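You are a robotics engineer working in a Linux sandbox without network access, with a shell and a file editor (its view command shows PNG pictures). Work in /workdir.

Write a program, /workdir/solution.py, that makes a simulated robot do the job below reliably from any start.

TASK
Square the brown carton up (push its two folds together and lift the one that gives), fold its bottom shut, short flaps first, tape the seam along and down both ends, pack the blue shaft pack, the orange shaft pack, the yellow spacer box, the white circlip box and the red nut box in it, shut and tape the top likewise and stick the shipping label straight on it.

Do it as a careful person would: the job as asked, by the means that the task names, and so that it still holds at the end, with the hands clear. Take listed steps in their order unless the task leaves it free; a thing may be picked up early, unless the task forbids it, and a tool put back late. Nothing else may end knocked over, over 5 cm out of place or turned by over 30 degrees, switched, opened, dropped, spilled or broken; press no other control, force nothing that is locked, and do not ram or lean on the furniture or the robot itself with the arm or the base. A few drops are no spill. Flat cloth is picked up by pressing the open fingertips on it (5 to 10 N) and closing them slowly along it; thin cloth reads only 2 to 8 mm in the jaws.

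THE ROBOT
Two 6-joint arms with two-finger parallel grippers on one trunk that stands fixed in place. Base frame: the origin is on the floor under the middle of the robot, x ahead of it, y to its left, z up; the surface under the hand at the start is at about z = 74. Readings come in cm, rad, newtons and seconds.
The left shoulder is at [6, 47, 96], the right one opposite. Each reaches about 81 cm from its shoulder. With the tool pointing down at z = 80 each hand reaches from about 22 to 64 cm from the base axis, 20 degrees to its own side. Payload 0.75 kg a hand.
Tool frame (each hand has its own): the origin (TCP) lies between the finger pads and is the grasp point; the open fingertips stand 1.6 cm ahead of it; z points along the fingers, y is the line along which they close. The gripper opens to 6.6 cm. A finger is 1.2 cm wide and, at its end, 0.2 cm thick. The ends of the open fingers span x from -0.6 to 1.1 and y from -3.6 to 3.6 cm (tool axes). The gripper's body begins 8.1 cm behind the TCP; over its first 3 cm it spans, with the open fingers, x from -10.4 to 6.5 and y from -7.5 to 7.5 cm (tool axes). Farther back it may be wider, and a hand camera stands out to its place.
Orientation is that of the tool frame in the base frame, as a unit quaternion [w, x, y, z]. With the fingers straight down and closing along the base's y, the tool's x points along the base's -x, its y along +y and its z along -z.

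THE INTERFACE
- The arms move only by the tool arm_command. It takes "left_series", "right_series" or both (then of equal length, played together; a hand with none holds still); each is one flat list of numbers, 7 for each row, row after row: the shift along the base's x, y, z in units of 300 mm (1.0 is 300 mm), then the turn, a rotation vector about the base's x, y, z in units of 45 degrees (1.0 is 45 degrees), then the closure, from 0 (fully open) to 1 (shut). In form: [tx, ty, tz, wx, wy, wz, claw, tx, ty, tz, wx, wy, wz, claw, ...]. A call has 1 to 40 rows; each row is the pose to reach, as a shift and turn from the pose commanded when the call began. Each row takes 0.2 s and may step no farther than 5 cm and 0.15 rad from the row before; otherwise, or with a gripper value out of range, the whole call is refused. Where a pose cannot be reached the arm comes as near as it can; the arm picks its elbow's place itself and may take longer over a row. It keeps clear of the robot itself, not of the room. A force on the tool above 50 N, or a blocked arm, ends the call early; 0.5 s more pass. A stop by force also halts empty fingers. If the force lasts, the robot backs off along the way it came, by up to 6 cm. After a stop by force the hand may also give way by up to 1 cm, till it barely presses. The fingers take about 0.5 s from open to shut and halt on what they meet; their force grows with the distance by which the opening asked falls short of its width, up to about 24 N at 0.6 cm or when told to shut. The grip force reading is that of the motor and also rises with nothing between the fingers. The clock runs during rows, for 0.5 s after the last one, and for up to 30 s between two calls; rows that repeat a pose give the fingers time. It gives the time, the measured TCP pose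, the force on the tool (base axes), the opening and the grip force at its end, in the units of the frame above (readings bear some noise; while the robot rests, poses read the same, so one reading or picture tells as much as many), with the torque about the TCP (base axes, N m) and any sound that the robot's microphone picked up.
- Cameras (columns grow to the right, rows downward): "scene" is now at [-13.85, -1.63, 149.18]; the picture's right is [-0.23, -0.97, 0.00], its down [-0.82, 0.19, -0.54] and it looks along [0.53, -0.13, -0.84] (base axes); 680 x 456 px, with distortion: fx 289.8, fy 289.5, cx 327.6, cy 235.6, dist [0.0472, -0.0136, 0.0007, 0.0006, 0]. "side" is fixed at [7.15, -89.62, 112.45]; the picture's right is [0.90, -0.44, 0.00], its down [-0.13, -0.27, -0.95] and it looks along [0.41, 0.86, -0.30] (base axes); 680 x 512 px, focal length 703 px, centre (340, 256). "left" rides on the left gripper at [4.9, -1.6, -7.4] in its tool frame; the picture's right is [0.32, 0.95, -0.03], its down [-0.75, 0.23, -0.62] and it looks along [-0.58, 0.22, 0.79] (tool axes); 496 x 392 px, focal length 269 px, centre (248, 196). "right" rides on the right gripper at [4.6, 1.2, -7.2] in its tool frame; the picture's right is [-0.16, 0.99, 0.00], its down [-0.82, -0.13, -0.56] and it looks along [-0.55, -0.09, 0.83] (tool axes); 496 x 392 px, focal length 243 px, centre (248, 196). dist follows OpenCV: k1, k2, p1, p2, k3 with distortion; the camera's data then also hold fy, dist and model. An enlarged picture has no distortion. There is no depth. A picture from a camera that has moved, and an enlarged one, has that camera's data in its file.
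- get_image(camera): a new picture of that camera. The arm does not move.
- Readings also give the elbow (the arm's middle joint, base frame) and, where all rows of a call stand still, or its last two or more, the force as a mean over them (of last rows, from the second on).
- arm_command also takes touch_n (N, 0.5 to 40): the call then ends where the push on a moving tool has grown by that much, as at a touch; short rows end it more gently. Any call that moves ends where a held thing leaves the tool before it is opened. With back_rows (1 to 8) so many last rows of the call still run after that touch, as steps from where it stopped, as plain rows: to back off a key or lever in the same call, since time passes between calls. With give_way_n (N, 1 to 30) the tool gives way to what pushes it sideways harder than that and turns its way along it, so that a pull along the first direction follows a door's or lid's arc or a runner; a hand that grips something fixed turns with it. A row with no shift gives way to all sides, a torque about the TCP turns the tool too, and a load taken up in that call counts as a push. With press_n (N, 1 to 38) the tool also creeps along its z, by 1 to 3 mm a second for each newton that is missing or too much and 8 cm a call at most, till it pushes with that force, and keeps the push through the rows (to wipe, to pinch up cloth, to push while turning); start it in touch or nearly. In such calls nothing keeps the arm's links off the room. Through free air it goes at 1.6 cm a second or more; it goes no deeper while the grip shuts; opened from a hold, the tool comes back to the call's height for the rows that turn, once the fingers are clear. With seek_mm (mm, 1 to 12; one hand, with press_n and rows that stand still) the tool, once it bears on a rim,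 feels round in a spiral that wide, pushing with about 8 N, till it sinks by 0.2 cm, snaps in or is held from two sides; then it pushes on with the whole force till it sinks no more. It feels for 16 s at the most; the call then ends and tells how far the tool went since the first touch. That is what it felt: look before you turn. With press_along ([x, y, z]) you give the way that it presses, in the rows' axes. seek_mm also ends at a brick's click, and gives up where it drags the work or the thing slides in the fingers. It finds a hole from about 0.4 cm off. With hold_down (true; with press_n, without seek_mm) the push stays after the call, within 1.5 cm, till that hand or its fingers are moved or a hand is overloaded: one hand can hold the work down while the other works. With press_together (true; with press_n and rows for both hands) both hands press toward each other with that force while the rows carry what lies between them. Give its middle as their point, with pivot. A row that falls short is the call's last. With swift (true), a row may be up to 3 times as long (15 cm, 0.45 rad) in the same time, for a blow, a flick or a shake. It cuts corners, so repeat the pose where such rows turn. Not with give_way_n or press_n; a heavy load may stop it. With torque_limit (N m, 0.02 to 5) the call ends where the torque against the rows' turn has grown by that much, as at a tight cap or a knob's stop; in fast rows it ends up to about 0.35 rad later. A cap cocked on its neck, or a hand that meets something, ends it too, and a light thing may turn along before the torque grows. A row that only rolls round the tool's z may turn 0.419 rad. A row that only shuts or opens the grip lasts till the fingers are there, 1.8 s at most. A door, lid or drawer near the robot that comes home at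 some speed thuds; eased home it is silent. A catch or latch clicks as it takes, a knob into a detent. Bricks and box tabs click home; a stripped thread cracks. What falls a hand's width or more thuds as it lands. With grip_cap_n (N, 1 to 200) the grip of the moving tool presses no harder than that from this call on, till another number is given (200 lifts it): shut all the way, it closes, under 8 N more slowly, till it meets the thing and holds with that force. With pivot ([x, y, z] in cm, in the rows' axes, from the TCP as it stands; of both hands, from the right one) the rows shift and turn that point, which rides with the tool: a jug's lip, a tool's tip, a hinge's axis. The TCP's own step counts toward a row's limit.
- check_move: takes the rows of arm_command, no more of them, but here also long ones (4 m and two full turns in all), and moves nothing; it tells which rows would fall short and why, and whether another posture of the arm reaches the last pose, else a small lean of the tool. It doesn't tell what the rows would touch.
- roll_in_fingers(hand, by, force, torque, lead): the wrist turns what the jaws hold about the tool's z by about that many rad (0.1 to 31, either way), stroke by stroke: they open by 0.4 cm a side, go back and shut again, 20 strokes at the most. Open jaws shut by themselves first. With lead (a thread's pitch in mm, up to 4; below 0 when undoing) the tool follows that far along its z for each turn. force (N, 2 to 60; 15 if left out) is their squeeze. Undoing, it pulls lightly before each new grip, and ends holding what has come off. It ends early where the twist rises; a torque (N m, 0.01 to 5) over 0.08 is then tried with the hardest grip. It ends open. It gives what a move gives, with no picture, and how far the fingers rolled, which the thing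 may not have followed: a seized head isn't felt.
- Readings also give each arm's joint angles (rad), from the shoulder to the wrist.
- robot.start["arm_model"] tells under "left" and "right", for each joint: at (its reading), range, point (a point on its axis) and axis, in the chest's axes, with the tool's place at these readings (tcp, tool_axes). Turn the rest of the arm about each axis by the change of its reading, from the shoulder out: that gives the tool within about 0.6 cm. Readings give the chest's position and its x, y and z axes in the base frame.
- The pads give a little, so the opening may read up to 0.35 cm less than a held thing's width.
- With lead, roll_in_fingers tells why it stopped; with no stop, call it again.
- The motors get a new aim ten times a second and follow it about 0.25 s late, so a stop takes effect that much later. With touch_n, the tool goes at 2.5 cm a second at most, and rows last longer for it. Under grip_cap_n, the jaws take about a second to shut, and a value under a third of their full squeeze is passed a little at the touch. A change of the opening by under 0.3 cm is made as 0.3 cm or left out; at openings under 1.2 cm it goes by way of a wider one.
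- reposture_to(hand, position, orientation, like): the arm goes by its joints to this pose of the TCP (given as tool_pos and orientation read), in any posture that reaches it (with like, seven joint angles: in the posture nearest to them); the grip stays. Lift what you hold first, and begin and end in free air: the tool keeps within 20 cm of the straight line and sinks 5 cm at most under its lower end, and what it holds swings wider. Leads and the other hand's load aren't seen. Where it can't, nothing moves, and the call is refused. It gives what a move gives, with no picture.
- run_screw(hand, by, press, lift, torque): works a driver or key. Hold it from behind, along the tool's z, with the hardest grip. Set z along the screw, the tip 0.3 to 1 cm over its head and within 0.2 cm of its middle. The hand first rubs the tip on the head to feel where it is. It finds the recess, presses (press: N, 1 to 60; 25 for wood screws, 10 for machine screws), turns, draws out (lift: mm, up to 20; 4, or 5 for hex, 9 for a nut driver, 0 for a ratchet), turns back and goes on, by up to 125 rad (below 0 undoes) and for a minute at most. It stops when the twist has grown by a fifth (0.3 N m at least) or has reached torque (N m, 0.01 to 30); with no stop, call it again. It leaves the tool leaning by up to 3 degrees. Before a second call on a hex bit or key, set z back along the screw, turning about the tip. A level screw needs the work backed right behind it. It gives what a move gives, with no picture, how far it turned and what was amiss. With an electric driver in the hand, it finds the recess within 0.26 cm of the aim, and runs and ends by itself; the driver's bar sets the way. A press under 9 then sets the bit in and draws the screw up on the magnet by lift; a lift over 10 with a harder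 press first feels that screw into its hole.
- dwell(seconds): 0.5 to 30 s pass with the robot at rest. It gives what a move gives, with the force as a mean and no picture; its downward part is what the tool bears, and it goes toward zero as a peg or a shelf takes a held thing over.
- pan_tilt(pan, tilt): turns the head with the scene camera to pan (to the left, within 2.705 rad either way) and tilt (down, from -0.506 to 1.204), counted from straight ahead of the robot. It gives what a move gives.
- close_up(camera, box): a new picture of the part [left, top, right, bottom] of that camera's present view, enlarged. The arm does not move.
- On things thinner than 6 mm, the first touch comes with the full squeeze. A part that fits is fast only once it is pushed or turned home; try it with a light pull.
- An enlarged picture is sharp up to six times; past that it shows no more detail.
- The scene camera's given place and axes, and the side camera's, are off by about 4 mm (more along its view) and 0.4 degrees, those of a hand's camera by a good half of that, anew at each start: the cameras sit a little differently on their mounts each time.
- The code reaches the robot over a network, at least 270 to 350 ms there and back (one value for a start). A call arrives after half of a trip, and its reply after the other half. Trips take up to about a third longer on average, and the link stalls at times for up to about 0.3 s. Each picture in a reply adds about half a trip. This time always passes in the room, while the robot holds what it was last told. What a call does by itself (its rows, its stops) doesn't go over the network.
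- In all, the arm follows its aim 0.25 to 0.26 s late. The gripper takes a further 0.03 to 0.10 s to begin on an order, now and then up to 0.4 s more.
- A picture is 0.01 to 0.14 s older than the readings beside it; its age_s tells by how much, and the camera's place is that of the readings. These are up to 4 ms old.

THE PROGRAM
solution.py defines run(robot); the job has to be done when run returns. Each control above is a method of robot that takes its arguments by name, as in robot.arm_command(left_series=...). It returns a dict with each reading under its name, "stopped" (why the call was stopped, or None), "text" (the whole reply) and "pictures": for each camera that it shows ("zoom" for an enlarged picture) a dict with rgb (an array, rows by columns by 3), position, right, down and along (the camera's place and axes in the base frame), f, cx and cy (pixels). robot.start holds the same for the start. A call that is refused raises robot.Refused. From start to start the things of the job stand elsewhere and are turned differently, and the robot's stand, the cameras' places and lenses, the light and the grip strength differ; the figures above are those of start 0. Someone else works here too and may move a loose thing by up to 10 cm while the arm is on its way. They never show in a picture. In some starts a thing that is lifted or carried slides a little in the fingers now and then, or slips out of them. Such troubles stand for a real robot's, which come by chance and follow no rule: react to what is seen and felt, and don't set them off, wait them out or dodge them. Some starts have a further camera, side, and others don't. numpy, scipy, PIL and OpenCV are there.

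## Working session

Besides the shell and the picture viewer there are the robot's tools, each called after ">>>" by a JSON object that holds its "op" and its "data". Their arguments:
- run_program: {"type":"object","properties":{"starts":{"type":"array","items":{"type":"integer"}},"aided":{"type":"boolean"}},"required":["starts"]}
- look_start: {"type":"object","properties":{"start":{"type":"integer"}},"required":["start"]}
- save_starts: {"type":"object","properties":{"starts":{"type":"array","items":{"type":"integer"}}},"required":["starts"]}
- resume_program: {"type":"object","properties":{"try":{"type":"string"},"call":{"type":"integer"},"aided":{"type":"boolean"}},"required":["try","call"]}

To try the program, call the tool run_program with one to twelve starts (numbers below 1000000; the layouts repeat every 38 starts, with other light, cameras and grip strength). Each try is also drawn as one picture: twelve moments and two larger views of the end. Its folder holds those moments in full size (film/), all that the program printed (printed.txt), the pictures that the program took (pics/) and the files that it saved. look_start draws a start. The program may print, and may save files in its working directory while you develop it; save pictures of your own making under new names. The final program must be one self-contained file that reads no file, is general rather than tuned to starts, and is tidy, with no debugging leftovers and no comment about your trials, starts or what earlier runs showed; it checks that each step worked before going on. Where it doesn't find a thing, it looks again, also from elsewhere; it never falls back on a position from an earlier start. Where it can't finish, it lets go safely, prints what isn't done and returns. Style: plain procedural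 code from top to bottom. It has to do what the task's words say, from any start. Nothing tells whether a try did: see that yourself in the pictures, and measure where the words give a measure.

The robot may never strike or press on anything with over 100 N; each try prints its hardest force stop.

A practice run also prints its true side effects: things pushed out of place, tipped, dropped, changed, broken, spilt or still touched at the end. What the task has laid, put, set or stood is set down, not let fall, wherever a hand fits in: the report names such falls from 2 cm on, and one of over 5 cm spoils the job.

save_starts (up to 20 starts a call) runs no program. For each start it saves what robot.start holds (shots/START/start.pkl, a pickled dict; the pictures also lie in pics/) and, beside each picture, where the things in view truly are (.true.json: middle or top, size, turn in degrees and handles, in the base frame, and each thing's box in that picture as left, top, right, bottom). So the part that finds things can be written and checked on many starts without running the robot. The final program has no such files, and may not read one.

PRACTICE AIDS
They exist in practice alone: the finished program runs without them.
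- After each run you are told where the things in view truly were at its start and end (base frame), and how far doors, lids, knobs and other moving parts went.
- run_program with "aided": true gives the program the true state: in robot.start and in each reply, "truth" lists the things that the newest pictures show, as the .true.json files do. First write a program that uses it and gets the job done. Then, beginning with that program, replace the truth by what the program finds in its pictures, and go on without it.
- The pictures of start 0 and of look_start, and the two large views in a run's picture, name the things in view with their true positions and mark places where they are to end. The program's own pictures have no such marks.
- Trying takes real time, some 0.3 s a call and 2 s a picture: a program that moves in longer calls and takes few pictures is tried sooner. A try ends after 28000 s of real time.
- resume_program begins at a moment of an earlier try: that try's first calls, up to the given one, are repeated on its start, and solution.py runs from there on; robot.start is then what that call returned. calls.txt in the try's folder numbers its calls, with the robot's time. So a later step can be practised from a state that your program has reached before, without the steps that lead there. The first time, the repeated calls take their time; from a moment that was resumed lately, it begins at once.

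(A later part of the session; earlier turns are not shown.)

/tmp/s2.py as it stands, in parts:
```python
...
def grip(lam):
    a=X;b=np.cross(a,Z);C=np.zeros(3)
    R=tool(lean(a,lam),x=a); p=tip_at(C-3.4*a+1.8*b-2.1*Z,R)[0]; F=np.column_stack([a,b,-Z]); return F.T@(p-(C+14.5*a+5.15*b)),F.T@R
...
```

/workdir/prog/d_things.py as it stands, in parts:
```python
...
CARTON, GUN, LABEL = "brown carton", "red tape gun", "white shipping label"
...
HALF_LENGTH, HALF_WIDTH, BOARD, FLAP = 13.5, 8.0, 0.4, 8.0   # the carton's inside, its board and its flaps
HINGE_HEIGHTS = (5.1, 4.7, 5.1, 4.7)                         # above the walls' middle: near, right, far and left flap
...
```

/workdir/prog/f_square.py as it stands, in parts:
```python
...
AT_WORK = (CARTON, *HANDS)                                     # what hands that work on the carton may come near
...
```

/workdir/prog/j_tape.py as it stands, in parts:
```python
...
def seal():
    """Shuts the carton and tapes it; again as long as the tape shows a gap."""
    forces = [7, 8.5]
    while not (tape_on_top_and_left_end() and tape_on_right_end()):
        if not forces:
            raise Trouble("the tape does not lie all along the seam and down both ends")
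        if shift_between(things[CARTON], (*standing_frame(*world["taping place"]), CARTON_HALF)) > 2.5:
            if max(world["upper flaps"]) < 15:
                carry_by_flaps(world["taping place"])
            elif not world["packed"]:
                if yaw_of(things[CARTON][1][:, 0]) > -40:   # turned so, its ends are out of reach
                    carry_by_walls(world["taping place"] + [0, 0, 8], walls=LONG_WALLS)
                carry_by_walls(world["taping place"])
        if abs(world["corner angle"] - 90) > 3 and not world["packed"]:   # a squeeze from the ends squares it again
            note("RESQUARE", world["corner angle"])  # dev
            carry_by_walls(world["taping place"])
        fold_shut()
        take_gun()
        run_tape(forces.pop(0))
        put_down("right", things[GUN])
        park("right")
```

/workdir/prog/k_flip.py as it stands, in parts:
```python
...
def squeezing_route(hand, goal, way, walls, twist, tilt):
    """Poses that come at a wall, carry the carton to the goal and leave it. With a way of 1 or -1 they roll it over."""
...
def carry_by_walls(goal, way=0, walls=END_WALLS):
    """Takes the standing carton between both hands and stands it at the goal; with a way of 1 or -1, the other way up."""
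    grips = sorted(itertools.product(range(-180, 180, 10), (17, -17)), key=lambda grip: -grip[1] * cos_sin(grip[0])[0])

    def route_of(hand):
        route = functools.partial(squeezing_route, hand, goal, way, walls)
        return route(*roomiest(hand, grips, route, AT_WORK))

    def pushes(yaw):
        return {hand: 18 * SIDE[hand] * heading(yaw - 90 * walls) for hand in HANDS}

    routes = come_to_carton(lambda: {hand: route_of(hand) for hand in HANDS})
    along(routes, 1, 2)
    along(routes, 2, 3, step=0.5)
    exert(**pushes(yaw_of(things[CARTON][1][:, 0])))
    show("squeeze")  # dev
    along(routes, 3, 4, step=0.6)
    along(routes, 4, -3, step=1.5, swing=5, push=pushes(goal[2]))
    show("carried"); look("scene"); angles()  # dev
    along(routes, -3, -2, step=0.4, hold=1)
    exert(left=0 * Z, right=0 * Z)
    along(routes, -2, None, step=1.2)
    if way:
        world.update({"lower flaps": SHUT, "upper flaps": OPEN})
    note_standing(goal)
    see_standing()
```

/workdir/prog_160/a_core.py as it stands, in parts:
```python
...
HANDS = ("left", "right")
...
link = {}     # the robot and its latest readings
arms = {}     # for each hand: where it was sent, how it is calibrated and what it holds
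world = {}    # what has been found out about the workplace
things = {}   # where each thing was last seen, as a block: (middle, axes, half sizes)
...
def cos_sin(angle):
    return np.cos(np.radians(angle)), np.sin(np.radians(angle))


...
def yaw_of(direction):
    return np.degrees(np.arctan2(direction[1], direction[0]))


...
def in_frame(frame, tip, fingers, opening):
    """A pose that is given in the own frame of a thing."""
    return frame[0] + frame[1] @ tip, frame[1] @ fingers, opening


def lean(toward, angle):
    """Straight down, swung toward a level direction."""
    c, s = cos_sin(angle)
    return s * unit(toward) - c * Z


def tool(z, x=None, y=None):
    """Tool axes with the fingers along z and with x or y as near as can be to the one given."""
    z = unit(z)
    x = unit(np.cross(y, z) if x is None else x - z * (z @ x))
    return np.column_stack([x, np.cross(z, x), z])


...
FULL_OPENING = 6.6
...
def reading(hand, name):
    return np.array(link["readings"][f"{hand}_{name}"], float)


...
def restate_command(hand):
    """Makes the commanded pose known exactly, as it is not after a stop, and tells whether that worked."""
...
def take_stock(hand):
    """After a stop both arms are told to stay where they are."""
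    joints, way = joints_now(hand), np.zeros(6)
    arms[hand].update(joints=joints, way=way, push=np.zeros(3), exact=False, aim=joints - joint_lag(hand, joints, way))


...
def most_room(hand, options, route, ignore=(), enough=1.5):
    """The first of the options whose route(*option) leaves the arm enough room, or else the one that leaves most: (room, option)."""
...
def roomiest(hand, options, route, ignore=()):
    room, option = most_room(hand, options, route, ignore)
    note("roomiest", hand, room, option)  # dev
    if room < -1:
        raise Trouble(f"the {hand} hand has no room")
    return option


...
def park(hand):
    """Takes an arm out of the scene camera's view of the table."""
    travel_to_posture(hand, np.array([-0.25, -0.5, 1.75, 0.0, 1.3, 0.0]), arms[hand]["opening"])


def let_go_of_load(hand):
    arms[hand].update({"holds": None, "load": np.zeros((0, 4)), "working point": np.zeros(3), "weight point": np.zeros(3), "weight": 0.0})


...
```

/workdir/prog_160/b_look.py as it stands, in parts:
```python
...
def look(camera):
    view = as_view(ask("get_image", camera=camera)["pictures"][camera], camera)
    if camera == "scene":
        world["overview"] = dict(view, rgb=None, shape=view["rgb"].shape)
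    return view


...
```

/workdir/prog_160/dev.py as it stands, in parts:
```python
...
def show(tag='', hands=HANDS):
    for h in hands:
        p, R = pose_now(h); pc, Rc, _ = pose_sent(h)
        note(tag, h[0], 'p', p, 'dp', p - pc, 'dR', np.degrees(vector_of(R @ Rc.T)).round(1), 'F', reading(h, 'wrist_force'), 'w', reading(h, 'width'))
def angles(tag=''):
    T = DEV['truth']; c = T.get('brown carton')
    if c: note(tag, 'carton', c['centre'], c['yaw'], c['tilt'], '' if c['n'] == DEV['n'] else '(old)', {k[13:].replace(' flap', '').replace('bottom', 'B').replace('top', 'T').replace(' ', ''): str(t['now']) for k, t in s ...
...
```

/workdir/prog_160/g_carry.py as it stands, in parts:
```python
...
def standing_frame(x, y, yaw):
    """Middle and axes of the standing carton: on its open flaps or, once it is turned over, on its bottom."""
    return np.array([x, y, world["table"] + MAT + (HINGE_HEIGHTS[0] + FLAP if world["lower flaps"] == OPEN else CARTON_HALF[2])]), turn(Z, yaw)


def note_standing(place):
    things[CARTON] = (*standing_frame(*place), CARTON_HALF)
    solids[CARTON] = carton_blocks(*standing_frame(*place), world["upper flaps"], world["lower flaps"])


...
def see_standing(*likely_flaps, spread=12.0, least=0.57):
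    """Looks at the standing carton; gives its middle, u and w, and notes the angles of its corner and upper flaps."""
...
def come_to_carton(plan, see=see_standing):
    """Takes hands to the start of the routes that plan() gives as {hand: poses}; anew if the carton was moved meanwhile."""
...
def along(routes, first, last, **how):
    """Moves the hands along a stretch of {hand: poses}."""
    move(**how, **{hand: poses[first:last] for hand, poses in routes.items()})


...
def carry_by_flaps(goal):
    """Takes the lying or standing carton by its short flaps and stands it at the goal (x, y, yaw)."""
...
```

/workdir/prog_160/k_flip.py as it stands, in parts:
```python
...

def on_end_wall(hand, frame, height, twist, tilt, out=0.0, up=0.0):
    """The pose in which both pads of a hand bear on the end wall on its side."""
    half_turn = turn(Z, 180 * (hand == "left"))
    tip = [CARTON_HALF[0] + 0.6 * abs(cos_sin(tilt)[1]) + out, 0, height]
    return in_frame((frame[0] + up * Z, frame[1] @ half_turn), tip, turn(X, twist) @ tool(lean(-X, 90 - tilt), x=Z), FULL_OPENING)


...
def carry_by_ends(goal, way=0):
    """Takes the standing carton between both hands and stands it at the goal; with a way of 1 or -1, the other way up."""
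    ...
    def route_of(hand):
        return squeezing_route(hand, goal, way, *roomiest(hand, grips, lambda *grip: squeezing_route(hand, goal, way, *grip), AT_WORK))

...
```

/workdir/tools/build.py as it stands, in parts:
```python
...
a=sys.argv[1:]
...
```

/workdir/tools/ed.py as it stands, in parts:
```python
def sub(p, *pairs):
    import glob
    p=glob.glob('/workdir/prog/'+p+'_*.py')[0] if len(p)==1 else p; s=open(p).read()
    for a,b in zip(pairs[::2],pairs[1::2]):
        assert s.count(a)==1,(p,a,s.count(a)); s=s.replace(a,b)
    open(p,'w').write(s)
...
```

```bash
cd /workdir && cp prog_160/k_flip.py prog_160/j_tape.py prog_160/n_run.py prog/ && grep -l carry_by_walls prog/*.py; cat > /tmp/e.py <<'E'
exec(open('/workdir/tools/ed.py').read())
sub('k','''def on_end_wall(''','''# Twists and tilts of a hand on an end wall, the easiest first.
SQUEEZING_GRIPS = sorted(itertools.product(range(-180, 180, 10), (17, -17)), key=lambda grip: -grip[1] * cos_sin(grip[0])[0])


def on_end_wall(''','''    grips = sorted(itertools.product(range(-180, 180, 10), (17, -17)), key=lambda grip: -grip[1] * cos_sin(grip[0])[0])

''','','''        return squeezing_route(hand, goal, way, *roomiest(hand, grips, lambda *grip: squeezing_route(hand, goal, way, *grip), AT_WORK))''',
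'''        route = functools.partial(squeezing_route, hand, goal, way)
        return route(*roomiest(hand, SQUEEZING_GRIPS, route, AT_WORK))''')
open('/workdir/prog/k_flip.py','a').write('''

def sliding_route(goal, side, pitch, facing):
    """Poses that pinch the near (-1) or far (1) long flap upright, slide the carton to the goal and leave it."""
    middle, axes, _ = things[CARTON]
    start, (c, s) = np.array([*middle[:2], yaw_of(axes[:, 0])]), cos_sin(world["upper flaps"][1 + side])
    rows = [(0, 6 * s, FLAP * c + up, FULL_OPENING) for up in (3, -2.5)] + [(0, 0, 4.9, 0)]
    rows += [(t, 0, 5.4, 0) for t in np.linspace(0, 1, 11)] + [(1, 0, 4.9, 0), (1, 1, 4.9, 5), (1, 1, 10.5, 5)]
    return [in_frame(standing_frame(*(start + t * (goal - start))), [0, side * (HALF_WIDTH + BOARD / 2 - inward), HINGE_HEIGHTS[0] + up],
                     tool(lean(X, pitch), x=facing * X), opening) for t, inward, up, opening in rows]


def slide_by_long_flap(goal):
    """One hand slides the empty carton to the goal."""
    def plan():
        rooms = {hand: most_room(hand, grips, route, AT_WORK)[0] for hand in HANDS}
        hand = max(rooms, key=rooms.get)
        return {hand: route(*roomiest(hand, grips, route, AT_WORK))}

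    route = functools.partial(sliding_route, goal)
    grips = [(side, pitch, facing) for pitch in (40, -40, 55, -55, 25, -25, 0) for side in (-1, 1) for facing in (1, -1)]
    routes = come_to_carton(plan)
    along(routes, 1, 3, step=0.6, hold=3)
    show("pinch")  # dev
    along(routes, 3, -2, step=0.7, swing=2.5)
    look("scene"); angles("slid")  # dev
    along(routes, -2, None, step=0.6)
    for hand in routes:
        park(hand)
    note_standing(goal)
    see_standing()


def bring_back(goal):
    """Brings a carton that has left its place back there, in the way that its flaps and the hands' reach allow."""
    def ends_in_reach():
        return all(most_room(hand, SQUEEZING_GRIPS, functools.partial(squeezing_route, hand, goal, 0), AT_WORK)[0] > -1 for hand in HANDS)

    if max(world["upper flaps"]) < 15:
        carry_by_flaps(goal)
    elif not world["packed"]:
        if world["upper flaps"][2] > 60 or ends_in_reach():
            carry_by_ends(goal)
        else:
            slide_by_long_flap(goal)
''')
sub('j','''            if max(world["upper flaps"]) < 15:
                carry_by_flaps(world["taping place"])
            elif not world["packed"]:
                carry_by_ends(world["taping place"])
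''','''            bring_back(world["taping place"])
''')
E
python3 /tmp/e.py; cat > exp/adopt.py <<'E'
def adopt(robot):
    link['readings']={k:v for k,v in robot.dwell(seconds=0.5).items() if k.startswith(HANDS)}
    for h in HANDS:
        let_go_of_load(h); take_stock(h); a=arms[h]; a['opening']=min(reading(h,'width'),6.6); a['push']=0*Z; restate_command(h)
    look('scene')
class Enough(Exception): pass
def stop(*a): raise Enough()
E
(cat exp/adopt.py; cat <<'E'
def job(robot):
    adopt(robot); globals()['take_gun']=stop; whole(robot)
E
) > /tmp/x.py; Q=1 python3 tools/build.py /tmp/x.py 168_start231396 200; grep -n "def lean" -A5 prog/a_core.py; grep -n "def tool" -A7 prog/a_core.py
```

```text
90:def lean(toward, angle):
91-    """Straight down, swung toward a level direction."""
92-    c, s = cos_sin(angle)
93-    return s * unit(toward) - c * Z
94-
95-
96:def tool(z, x=None, y=None):
97-    """Tool axes with the fingers along z and with x or y as near as can be to the one given."""
98-    z = unit(z)
99-    x = unit(np.cross(y, z) if x is None else x - z * (z @ x))
100-    return np.column_stack([x, np.cross(z, x), z])
101-
102-
103-# ------------------------------------------------------------------ the arms' model
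```

>>> {"op": "resume_program", "data": {"try": "160_start231396", "call": 234, "aided": true}}

```text
start 231396: the program ran to its end; ended at 625 s after 46 calls; force stops 0; side effects: ct carton back bottom is still touched; ct carton front bottom is still touched; picture: runs/169_start231396/film.png
truly, at the start (base frame, cm): brown carton middle [45.3, -5.0, 73.4], turned -94.0 degrees; blue shaft pack middle [61.6, 8.1, 74.4], turned -77.0 degrees; brown carton inside top [40.8, -4.7, 81.6], turned -94.0 degrees; orange shaft pack middle [65.4, -22.2, 74.4], turned -82.0 degrees; yellow spacer box middle [42.4, 28.3, 75.0], turned -28.0 degrees; white circlip box middle [39.8, 38.7, 75.0], turned -16.0 degrees; red nut box middle [29.1, 29.7, 75.0], turned 133.0 degrees; shipping label middle [63.5, 29.4, 80.5], turned -68.0 degrees; brown carton front bottom flap middle [36.2, -4.4, 73.4], turned to 0.0 degrees (shut 90.0, open 0.0); brown carton back bottom flap middle [35.1, -20.3, 74.3], turned to 0.0 degrees (shut 90.0, open 0.0); brown carton left bottom flap middle [36.9, 1.1, 74.1], turned to 0.0 degrees (shut 90.0, open 0.0); brown carton back wall middle [44.2, -20.9, 74.3], turned to 178.0 degrees (shut 90.0, open 0.0); brown carton left wall middle [45.6, 0.5, 74.1], turned to 2.0 degrees (shut 90.0, open 0.0); brown carton right bottom flap middle [35.2, -25.9, 73.7], turned to -0.0 degrees (shut 90.0, open 0.0); brown carton front top flap middle [54.4, -5.5, 73.4], turned to 0.0 degrees (shut 90.0, open 0.0); brown carton back top flap middle [53.4, -21.5, 74.3], turned to 0.0 degrees (shut 90.0, open 0.0)
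truly, at the end (base frame, cm): brown carton middle [28.6, -23.3, 86.4], turned -53.0 degrees; blue shaft pack middle [61.6, 8.1, 74.4], turned -77.0 degrees; brown carton inside top [34.8, -18.3, 91.3], turned -53.0 degrees; orange shaft pack middle [65.4, -22.2, 74.4], turned -82.0 degrees; yellow spacer box middle [42.4, 28.3, 75.0], turned -28.0 degrees; white circlip box middle [39.8, 38.7, 75.0], turned -16.0 degrees; red nut box middle [29.1, 29.7, 75.0], turned 133.0 degrees; shipping label middle [63.5, 29.4, 80.5], turned -68.0 degrees; brown carton left bottom flap middle [29.0, -10.3, 90.8], turned to 90.0 degrees (shut 90.0, open 0.0); brown carton left wall middle [26.8, -7.3, 85.9], turned to 91.9 degrees (shut 90.0, open 0.0); brown carton back bottom flap middle [37.7, -15.4, 92.1], turned to 90.3 degrees (shut 90.0, open 0.0); brown carton front bottom flap middle [31.4, -20.8, 91.9], turned to 87.4 degrees (shut 90.0, open 0.0); brown carton back wall middle [41.4, -13.1, 87.3], turned to 88.1 degrees (shut 90.0, open 0.0); brown carton left top flap middle [27.6, -7.5, 77.2], turned to -0.1 degrees (shut 90.0, open 0.0); brown carton right bottom flap middle [40.2, -25.9, 92.2], turned to 90.0 degrees (shut 90.0, open 0.0); brown carton back top flap middle [42.1, -13.4, 78.2], turned to 1.4 degrees (shut 90.0, open 0.0)
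truly, parts that move: brown carton front bottom flap turns from 90 (shut) to 0 (open) degrees: 0 at the start, 0 to 90.3 on the way, 87.4 at the end; brown carton back bottom flap turns from 90 (shut) to 0 (open) degrees: 0 at the start, 0 to 90.3 on the way, 90.3 at the end; brown carton left bottom flap turns from 90 (shut) to 0 (open) degrees: 0 at the start, 0 to 94.5 on the way, 90 at the end; brown carton back wall turns from 90 (shut) to 0 (open) degrees: 178 at the start, 87.7 to 178 on the way, 88.1 at the end; brown carton left wall turns from 90 (shut) to 0 (open) degrees: 2 at the start, 2 to 92.3 on the way, 91.9 at the end; brown carton right bottom flap turns from 90 (shut) to 0 (open) degrees: -0 at the start, -0 to 95.3 on the way, 90 at the end; brown carton front top flap turns from 90 (shut) to 0 (open) degrees: 0 at the start, -2.5 to 0 on the way, -0.1 at the end; brown carton back top flap turns from 90 (shut) to 0 (open) degrees: 0 at the start, -0.8 to 1.4 on the way, 1.4 at the end
```

```bash
cd /workdir && cut -c1-190 runs/169_*/log.txt | head -60
```

```text
204 carton fit [ 38.33 -11.83 -16.86  89.57  32.58  64.12  12.28  90.  ] 0.92 0.89
204  carton (35.90 -19.70 86.40) -17.00 90  {frontB:32.8}
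205 tape [ 0.96  0.95  1.24  1.79  0.83 -7.28 -2.55 -2.27  0.26  0.71  0.82]
205 roomiest right 5.34 (-1 40 1)
208 carton fit [ 38.34 -11.87 -17.01  89.33  31.24  64.57  12.38  81.02] 0.95 0.62
208  carton (35.90 -19.70 86.40) -17.00 90  {backB:33.4 frontB:32.8 leftB:85.4 rightB:85.3}
209 pinch l p [ 36.09  54.71 116.25] dp [-0.01  0.04 -0.  ] dR [0.1 0.  0. ] F [1.1 1.8 1.6] w 6.61
209 pinch r p [ 36.05 -19.83  96.64] dp [ 0.1  -0.16  0.31] dR [ 0.1 -0.3  0.2] F [ 2.1  7.9 -0.7] w 0.25
210 slid carton (31.90 -21.30 86.00) -53.00 74  {backB:33.0 frontB:16.4 leftB:85.3 rightB:85.3}
213 carton fit [ 38.1  -16.01 -72.59  98.64  12.31  62.94  24.27  81.02] 0.36 0.36
213  carton (28.40 -24.20 86.40) -48.00 90  {frontB:23.6 rightB:85.3}
214 carton fit [ 34.49 -18.8  -47.86  89.89  24.02  57.85  19.42  81.02] 0.69 0.58
214  carton (28.40 -24.20 86.40) -48.00 90  {frontB:23.6 rightB:85.3}
215 carton fit [ 34.53 -18.76 -47.86  89.65  23.29  45.45  20.73  81.02] 0.74 0.63
215  carton (28.40 -24.20 86.40) -48.00 90  {frontB:23.6 rightB:85.3}
215 CKPT creased t 539.50 cpu 9.05
218 carton fit [ 34.54 -18.76 -47.9   89.82  23.22  45.07  17.03  81.02] 0.67 0.48
218  carton (28.40 -24.20 86.40) -48.00 90  {backB:32.9 frontB:23.6 leftB:85.3 rightB:85.3}
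219 carton fit [ 34.49 -18.8  -47.87  89.65  24.04  49.39  19.56  81.02] 0.64 0.46
219  carton (28.40 -24.20 86.40) -48.00 90  {backB:32.9 frontB:23.6 leftB:85.3 rightB:85.3}
220 carton fit [ 34.54 -18.75 -47.94  89.79  23.2   45.23  20.    81.02] 0.70 0.50
220  carton (28.40 -24.20 86.40) -48.00 90  {backB:32.9 frontB:23.6 leftB:85.3 rightB:85.3}
221 forks down l p [33.19 -8.78 93.73] dp [-0.19 -0.11  0.54] dR [-0.6 -0.2 -0.2] F [-1.7 -2.4  5.4] w 6.55
221 forks down r p [ 35.88 -28.79  93.48] dp [0.2  0.05 0.29] dR [ 0.9 -0.6 -0.1] F [ 5.6 -0.3 12.4] w 6.43
222 forks pressed l p [33.19 -8.74 93.43] dp [-0.18 -0.06  0.24] dR [-1.   0.7  0.2] F [ 1.2 -2.3 16.8] w 6.34
222 forks pressed r p [ 35.94 -28.84  93.38] dp [0.26 0.   0.19] dR [ 1.3 -1.3  0.1] F [ 5.7 -0.2 23.7] w 6.26
223 rolled l p [ 31.56 -10.56  94.02] dp [-0.48 -0.17 -0.17] dR [ 0.1  0.6 -0. ] F [-0.9 10.6 14.9] w 6.35
223 rolled r p [ 37.18 -26.89  94.11] dp [ 0.17  0.24 -0.09] dR [ 0.7 -0.3  0.5] F [-8.5 -4.4 11. ] w 6.43
223  carton (27.80 -23.60 86.40) -51.00 90  {backB:44.6 backwall:92.4 frontB:44.0 leftB:94.0 leftwall:87.6 rightB:94.1 rightwall:87.6}
224 closed l p [ 31.05 -10.08  92.11] dp [-0.05 -0.2  -0.17] dR [ 0.3 -0.3 -0.3] F [  5.  -13.2  11.1] w 2.11
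224 closed r p [ 37.77 -27.13  92.23] dp [-0.2   0.49 -0.06] dR [0.4 0.2 0.6] F [-7.1  5.  13.1] w 2.25
225 carton fit [ 34.5  -18.88 -52.53  92.32  73.2   90.    75.34  90.  ] 0.89 0.53
225  carton (28.10 -24.10 86.40) -53.00 90  {backB:74.7 backwall:87.7 frontB:74.2 leftB:93.6 leftwall:92.3 rightB:93.8 rightwall:92.3}
225 CKPT  t 573.60 cpu 12.48
227 carton fit [ 34.57 -18.85 -52.06  92.19  38.53  86.49  75.17  90.  ] 0.89 0.54
227  carton (28.20 -24.00 86.40) -53.00 90  {backB:74.7 backwall:87.7 frontB:38.5 leftB:93.5 leftwall:92.3 rightwall:92.3}
227 leaving r p [ 37.91 -29.67  95.07] dp [-0.09 -0.02 -0.03] dR [-0.3  0.4  0.1] F [-10.6  -0.2   0.2] w 6.59
227 behind right 0.09
229 carton fit [ 34.55 -18.84 -52.06  92.27  38.99  85.96  74.93  90.  ] 0.99 0.64
229  carton (28.20 -24.00 86.40) -53.00 90  {backB:74.7 backwall:87.7 frontB:38.5 leftB:93.5 leftwall:92.3 rightwall:92.3}
231 astride carton (28.20 -24.00 86.40) -53.00 90  {backB:74.8 backwall:87.8 frontB:70.2 leftB:93.5 leftwall:92.2 rightwall:92.2}
231 astride r p [ 37.04 -21.75  93.88] dp [-0.12  0.12  0.45] dR [ 0.4  0.1 -0.4] F [ 1.5 -1.3  9.4] w 6.61
233 carton fit [ 34.57 -18.28 -52.38  91.59  65.67  87.86  70.39  90.  ] 0.99 0.52
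233  carton (28.30 -23.40 86.40) -53.00 90  {backB:69.8 backwall:87.7 frontB:69.2 leftwall:92.3 rightwall:92.3}
233 leaving l p [30.5  -7.9  94.12] dp [-0.02 -0.06 -0.07] dR [ 0.4 -0.1 -0.5] F [  4.4 -10.8  -5.4] w 4.46
233 behind left 0.45
234 fork out carton (28.30 -23.40 86.40) -53.00 90  {backB:69.8 backwall:87.7 frontB:69.2 leftwall:92.3 rightwall:92.3}
236 held r p [ 36.92 -21.08  92.05] dp [-0.09  0.37  0.13] dR [ 0.8  0.  -0.1] F [ 3.1  0.7 16.5] w 6.59
237 carton fit [ 34.58 -18.06 -52.36  91.43  90.    90.    90.    90.  ] 1.00 0.59
237  carton (28.30 -23.20 86.40) -53.00 90  {backwall:88.1 leftwall:91.9 rightwall:91.9}
239 carton fit [ 34.64 -18.04 -52.64  91.42  90.    90.    90.    90.  ] 1.00 0.57
239  carton (28.30 -23.20 86.40) -53.00 90  {backwall:88.1 leftwall:91.9 rightwall:91.9}
241 held l p [27.83 -9.2  91.75] dp [-0.04  0.15 -0.08] dR [0.  0.1 0.2] F [-0.4 -5.9 21.8] w 5.06
245 carton fit [ 36.11 -18.47 -53.32  92.72  90.    90.    90.    90.  ] 0.92 0.65
245  carton (28.60 -23.30 86.40) -53.00 87  {backwall:88.1 frontB:87.4 leftwall:91.9}
245 CRASH Enough  (job:3040 run:2926 seal:2159 stop:3038)
245 CKPT end t 624.90 cpu 15.93
```

```bash
cd /workdir && ls && wc -l prog/*.py && cat prog/k_flip.py
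```

```text
__pycache__
exp
pics
prog
prog_095
prog_096
prog_097
prog_105
prog_109
prog_110
prog_111
prog_117
prog_120
prog_123
prog_124
prog_134
prog_146
prog_151
prog_154
prog_160
runs
shots
solution.py
src
st
start0
tools
v
   616 prog/a_core.py
    54 prog/b_look.py
   123 prog/c_outline.py
   219 prog/d_things.py
    93 prog/dev.py
   191 prog/e_calibrate.py
   239 prog/f_square.py
   147 prog/g_carry.py
   172 prog/h_shut.py
   181 prog/i_take.py
   205 prog/j_tape.py
    96 prog/k_flip.py
   500 prog/l_pack.py
   108 prog/m_label.py
    65 prog/n_run.py
  3009 total
# ------------------------------------------------------------------ turning the carton over

# Twists and tilts of a hand on an end wall, the easiest first.
SQUEEZING_GRIPS = sorted(itertools.product(range(-180, 180, 10), (17, -17)), key=lambda grip: -grip[1] * cos_sin(grip[0])[0])


def on_end_wall(hand, frame, height, twist, tilt, out=0.0, up=0.0):
    """The pose in which both pads of a hand bear on the end wall on its side."""
    half_turn = turn(Z, 180 * (hand == "left"))
    tip = [CARTON_HALF[0] + 0.6 * abs(cos_sin(tilt)[1]) + out, 0, height]
    return in_frame((frame[0] + up * Z, frame[1] @ half_turn), tip, turn(X, twist) @ tool(lean(-X, 90 - tilt), x=Z), FULL_OPENING)


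def squeezing_route(hand, goal, way, twist, tilt):
    """Poses that come at an end wall, carry the carton to the goal and leave it. With a way of 1 or -1 they roll it over."""
    middle, axes, _ = things[CARTON]
    start, height = np.array([*middle[:2], yaw_of(axes[:, 0])]), -1.5 if way else 2.5
    poses = [on_end_wall(hand, (middle, axes), height, twist, tilt, out, up) for out, up in ((2.5, 6), (2, 0), (0, 0))]
    for t, lift in [(t, 2.5 if way else 0.8) for t in np.linspace(0, 1, 19)] + [(1, 0)]:
        (place, level), (c, s) = standing_frame(*(start + t * (goal - start))), cos_sin(180 * t * abs(way))
        rolled = level @ turn(X, 180 * t * way)
        above_mat = (place[2] - world["table"] - MAT + height) * c if c > 0 else (height - CARTON_HALF[2]) * c
        frame = place * FLAT + (world["table"] + MAT + min(above_mat + lift + 20 * s, 21)) * Z - height * rolled[:, 2], rolled
        poses.append(on_end_wall(hand, frame, height, twist, tilt * c))
    return poses + [on_end_wall(hand, frame, height, twist, tilt * c, out, up) for out, up in ((2.5, 0.3), (3, 7))]


def carry_by_ends(goal, way=0):
    """Takes the standing carton between both hands and stands it at the goal; with a way of 1 or -1, the other way up."""
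    def route_of(hand):
        route = functools.partial(squeezing_route, hand, goal, way)
        return route(*roomiest(hand, SQUEEZING_GRIPS, route, AT_WORK))

    def pushes(yaw):
        return {hand: 18 * SIDE[hand] * heading(yaw) for hand in HANDS}

    routes = come_to_carton(lambda: {hand: route_of(hand) for hand in HANDS})
    along(routes, 1, 2)
    along(routes, 2, 3, step=0.5)
    exert(**pushes(yaw_of(things[CARTON][1][:, 0])))
    show("squeeze")  # dev
    along(routes, 3, 4, step=0.6)
    along(routes, 4, -3, step=1.5, swing=5, push=pushes(goal[2]))
    show("carried"); look("scene"); angles()  # dev
    along(routes, -3, -2, step=0.4, hold=1)
    exert(left=0 * Z, right=0 * Z)
    along(routes, -2, None, step=1.2)
    if way:
        world.update({"lower flaps": SHUT, "upper flaps": OPEN})
    note_standing(goal)
    see_standing()


def sliding_route(goal, side, pitch, facing):
    """Poses that pinch the near (-1) or far (1) long flap upright, slide the carton to the goal and leave it."""
    middle, axes, _ = things[CARTON]
    start, (c, s) = np.array([*middle[:2], yaw_of(axes[:, 0])]), cos_sin(world["upper flaps"][1 + side])
    rows = [(0, 6 * s, FLAP * c + up, FULL_OPENING) for up in (3, -2.5)] + [(0, 0, 4.9, 0)]
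    rows += [(t, 0, 5.4, 0) for t in np.linspace(0, 1, 11)] + [(1, 0, 4.9, 0), (1, 1, 4.9, 5), (1, 1, 10.5, 5)]
    return [in_frame(standing_frame(*(start + t * (goal - start))), [0, side * (HALF_WIDTH + BOARD / 2 - inward), HINGE_HEIGHTS[0] + up],
                     tool(lean(X, pitch), x=facing * X), opening) for t, inward, up, opening in rows]


def slide_by_long_flap(goal):
    """One hand slides the empty carton to the goal."""
    def plan():
        rooms = {hand: most_room(hand, grips, route, AT_WORK)[0] for hand in HANDS}
        hand = max(rooms, key=rooms.get)
        return {hand: route(*roomiest(hand, grips, route, AT_WORK))}

    route = functools.partial(sliding_route, goal)
    grips = [(side, pitch, facing) for pitch in (40, -40, 55, -55, 25, -25, 0) for side in (-1, 1) for facing in (1, -1)]
    routes = come_to_carton(plan)
    along(routes, 1, 3, step=0.6, hold=3)
    show("pinch")  # dev
    along(routes, 3, -2, step=0.7, swing=2.5)
    look("scene"); angles("slid")  # dev
    along(routes, -2, None, step=0.6)
    for hand in routes:
        park(hand)
    note_standing(goal)
    see_standing()


def bring_back(goal):
    """Brings a carton that has left its place back there, in the way that its flaps and the hands' reach allow."""
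    def ends_in_reach():
        return all(most_room(hand, SQUEEZING_GRIPS, functools.partial(squeezing_route, hand, goal, 0), AT_WORK)[0] > -1 for hand in HANDS)

    if max(world["upper flaps"]) < 15:
        carry_by_flaps(goal)
    elif not world["packed"]:
        if world["upper flaps"][2] > 60 or ends_in_reach():
            carry_by_ends(goal)
        else:
            slide_by_long_flap(goal)
```

```bash
cd /workdir && cat prog/h_shut.py
```

```text
# ------------------------------------------------------------------ folding the flaps

def on_carton(tip, fingers, opening, hand="right"):
    """A pose that is given in the carton's own frame; for the left hand, turned by half a turn about the carton's middle."""
    middle, axes, _ = things[CARTON]
    axes = axes @ turn(Z, 180 * (hand == "left"))
    return middle + axes @ tip, axes @ fingers, opening


def with_both(pose, rows, **how):
    """Moves both hands through pose(hand, *row) for each of the rows."""
    move(**how, **{hand: [pose(hand, *row) for row in rows] for hand in HANDS})


def slanted_routes(pose, slants, rows, hands=HANDS):
    """{hand: poses} through pose(hand, slant, *row), at the first of the slants with which that arm has room."""
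    def route(hand, slant):
        return [pose(hand, slant, *row) for row in rows]

    return {hand: route(*most_room(hand, [(hand, slant) for slant in slants], route, AT_WORK, 0.3)[1]) for hand in hands}


def behind_short_flap(hand, slant, angle, back=0.0):
    """A pose with both fingertips on the outside of a short flap.

    While it is steep, the pads bear on it high up, so that the carton cannot slip sideways and fold flat between the hands.
    """
    tip = turn(Y, -angle) @ [np.interp(angle, [45, 90], [0.3, 0.7]), 0, np.interp(angle, [55, 90], [6.3, 5])]
    fingers = tool(lean(-X, np.interp(angle, [-20, 0, 22, 45], [slant, 73, 58, slant])), x=-Z)
    return on_carton([END + back, 0, HINGE_HEIGHTS[1]] + tip, fingers, 5.6, hand)


def inside_flap(hand, slant, outward, angle, up=0.0):
    """A pose with the fingertips on the inside of a flap that leans out by this angle."""
    c, s = cos_sin(angle)
    return on_carton(outward * (CARTON_HALF - 0.9 + 6 * s) + (4.9 + 6 * c + up) * Z, tool(lean(-X, slant), x=X), 0, hand)


def astride_long_flap(hand, roll, opening, up, back=0.0, aside=3.2):
    """A pose with one finger outside a long flap and the other, whose place is given, over the short flap beside it."""
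    fingers = turn(Y, 62) @ turn(Z, -roll) @ tool(-Z, x=X)
    return on_carton([END - 4.3 + back, -aside, HINGE_HEIGHTS[1] + up] + opening / 2 * fingers[:, 1], fingers, opening, hand)


def astride_seam(hand, slant, up, opening=5.0, aside=0.0):
    """A pose with a fingertip over each long flap: for the right hand near the middle, for the left one at its end."""
    return on_carton([4 if hand == "right" else 11, -aside, CARTON_HALF[2] + 0.3 + up], tool(lean(-X, slant), x=X), opening, hand)


def bend_flaps_outward(*ways):
    """Bends the short flaps (X) or the long ones (-Y) outward: opposite ones at once, so that the pushes balance."""
    rows = [(ways[0], -30, 5)] + [(way, angle) for way in ways for angle in (-25, 0, 20, 36, 37, 36, 10, -25)] + [(ways[-1], -25, 5)]
    along(come_to_carton(lambda: slanted_routes(inside_flap, (35, 43, 50, 58, 65), rows)), 1, None, step=0.9)


def crease_short_flaps():
    """Folds both short flaps in at once. They spring back half way. A long flap that leans inward would block them."""
    if max(world["upper flaps"][::2]) > 3.5:
        bend_flaps_outward(-Y)
        see_standing(np.where([1, 0, 1, 0], -10, world["upper flaps"]))
    rows = [(-20, 2.5), (-20, 0.5)] + [(angle,) for angle in (0, 22, 45, 70, 90, 110, 80, 45)] + [(45, 6)]
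    routes = come_to_carton(lambda: slanted_routes(behind_short_flap, (50, 44, 56, 38), rows))
    near, _, far, _ = world["upper flaps"]
    along(routes, 1, -3, step=0.8)
    blocked = max(map(held_up_by, HANDS)) > 2
    look("scene"); angles("shorts"); show("creased")  # dev
    along(routes, -3, None, step=1.2)
    world["upper flaps"] = (min(near, 3), 55, min(far, 3), 55)
    if blocked:
        raise Trouble("the short flaps do not fold in")


def drawing_over_route(hand):
    """Poses that take a hand astride its long flap: from above or, if that leans inward already, from the end."""
    angle = world["upper flaps"][2 * (hand == "left")]
    if angle > 15:
        rows = [(48, 6.6, up, back) for up, back in ((1.4, 8), (1.2, 4), (1.2, 0))]
    else:
        rows = [(20, 6.6, up, back, 4.6 - 0.11 * np.clip(angle, -25, 3)) for up, back in ((4.3, 7.5), (4.3, 2), (3.2, 0))]
        rows += [(20, 6.6, -0.8), (35, 6.6, -0.3)]
    return [astride_long_flap(hand, *row) for row in rows + [(48, 6.6, 0, 0, 3.7), (62, 6.6, 0.2, 0, 3.6), (80, 6.6, 0.3)]]


def draw_long_flaps_over():
    """Each hand holds a short flap down with one finger, and draws a long flap over it with the other.

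    The push keeps the carton from turning; under a harder one the lower finger would dig into the card.
    """
    routes = come_to_carton(lambda: {hand: drawing_over_route(hand) for hand in HANDS})
    along(routes, 1, 4, step=1.2)
    show("forks down")  # dev
    exert(left=-16 * Z, right=-16 * Z)
    show("forks pressed")  # dev
    along(routes, 4, None, step=1, swing=3.5, push={hand: things[CARTON][1] @ [0, -4 * SIDE[hand], -16] for hand in HANDS})
    show("rolled"); look("scene"); angles()  # dev
    with_both(astride_long_flap, [(80, opening, 0.3) for opening in (6.6, 4.6, 2.2)], step=0.3, hold=3, push=dict.fromkeys(HANDS, -12 * Z))
    show("closed")  # dev
    see_standing((70, 90, 70, 90), spread=3)
    if max(reading(hand, "width") for hand in HANDS) > 3.6:
        raise Trouble("the long flaps do not come over the short ones")


def leave_long_flap(hand, opening, rolls=(80, 45, 20)):
    """Draws a hand out toward the carton's end. The jaws open only as it rises, or they would drive the lower finger into the card.

    A finger that has caught there stays behind or takes the carton along. It comes free when it is rolled.
    """
    for roll in rolls:
        if roll == 80:
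            rows = [(3.2, 0.7), (3.2, 0.9, 1.5), (opening, 1.2, 1.8)]
        else:
            rows = [(opening, 0.35), (opening, 0.35), (opening, 0.7)]
        move(step=0.3, swing=4, push={hand: 0 * Z}, **{hand: [astride_long_flap(hand, roll, *row) for row in rows + [(opening, 1.2, 2.8)]]})
        with contextlib.suppress(Trouble):
            see_standing(world["upper flaps"], (45, 88, 68, 90), (68, 88, 68, 90))
        behind = abs((pose_now(hand)[0] - astride_long_flap(hand, roll, opening, 1.2, 2.8)[0]) @ things[CARTON][1][:, 0])
        show("leaving", [hand]); note("behind", hand, behind)  # dev
        if behind < 1.4:
            break
        note("RETRY finger caught")  # dev
    move(step=1, **{hand: [astride_long_flap(hand, roll, opening, 1.2, 8)]})


def press_long_flaps_down():
    """The right hand takes both long flaps over from above, and presses them shut once the left hand is out."""
    leave_long_flap("right", 6.6)
    see_standing((40, 88, 68, 90), (30, 86, 65, 90), (-25, 86, 68, 90))
    if world["upper flaps"][0] < 20:
        raise Trouble("the near flap has not come over")
    route = [astride_seam("right", 45, up, 6.6, aside) for up, aside in ((10, 3.5), (6, 3), (5.2, 0), (1.5, -0.2))]
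    travel("right", route)
    move(step=0.8, right=route[1:])
    look("scene"); angles("astride"); show("astride", ["right"])  # dev
    leave_long_flap("left", 4.5)
    look("scene"); angles("fork out")  # dev
    move(step=0.5, right=[astride_seam("right", 45, 0.5, 6.6), astride_seam("right", 45, 0, 6.6)])
    exert(right=-12 * Z)
    show("held", ["right"])  # dev
    if held_up_by("right") > 1.2:
        raise Trouble("the flaps do not go down")
    see_shut()


def hold_shut():
    """The left hand's pads hold the long flaps and the carton down."""
    routes = come_to_carton(lambda: slanted_routes(astride_seam, (17, 19, 22, 26, 32), [(4,), (-0.1,)], ["left"]), see_shut)
    along(routes, 1, None, step=0.8)
    exert(left=-22 * Z)
    show("held", ["left"])  # dev


def fold_shut():
    """Folds the short flaps in and the long ones over them. The left hand stays and holds these down."""
    if world["upper flaps"][2] > 72:
        return hold_shut()
    if max(world["upper flaps"][::2]) <= 15:
        crease_short_flaps()
    ckpt("creased")  # dev
    try:
        draw_long_flaps_over()
        ckpt()  # dev
        press_long_flaps_down()
    except Trouble:
        for hand in HANDS[::-1]:
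            if length(pose_now(hand)[0] - astride_long_flap(hand, 60, 5, 0, 1.5)[0]) < 5.5:
                leave_long_flap(hand, 6.6, (45, 20))
        raise
    hold_shut()
    exert(right=0 * Z)
    move(right=[shifted("right", 5 * Z)])
    park("right")
    see_shut()
```

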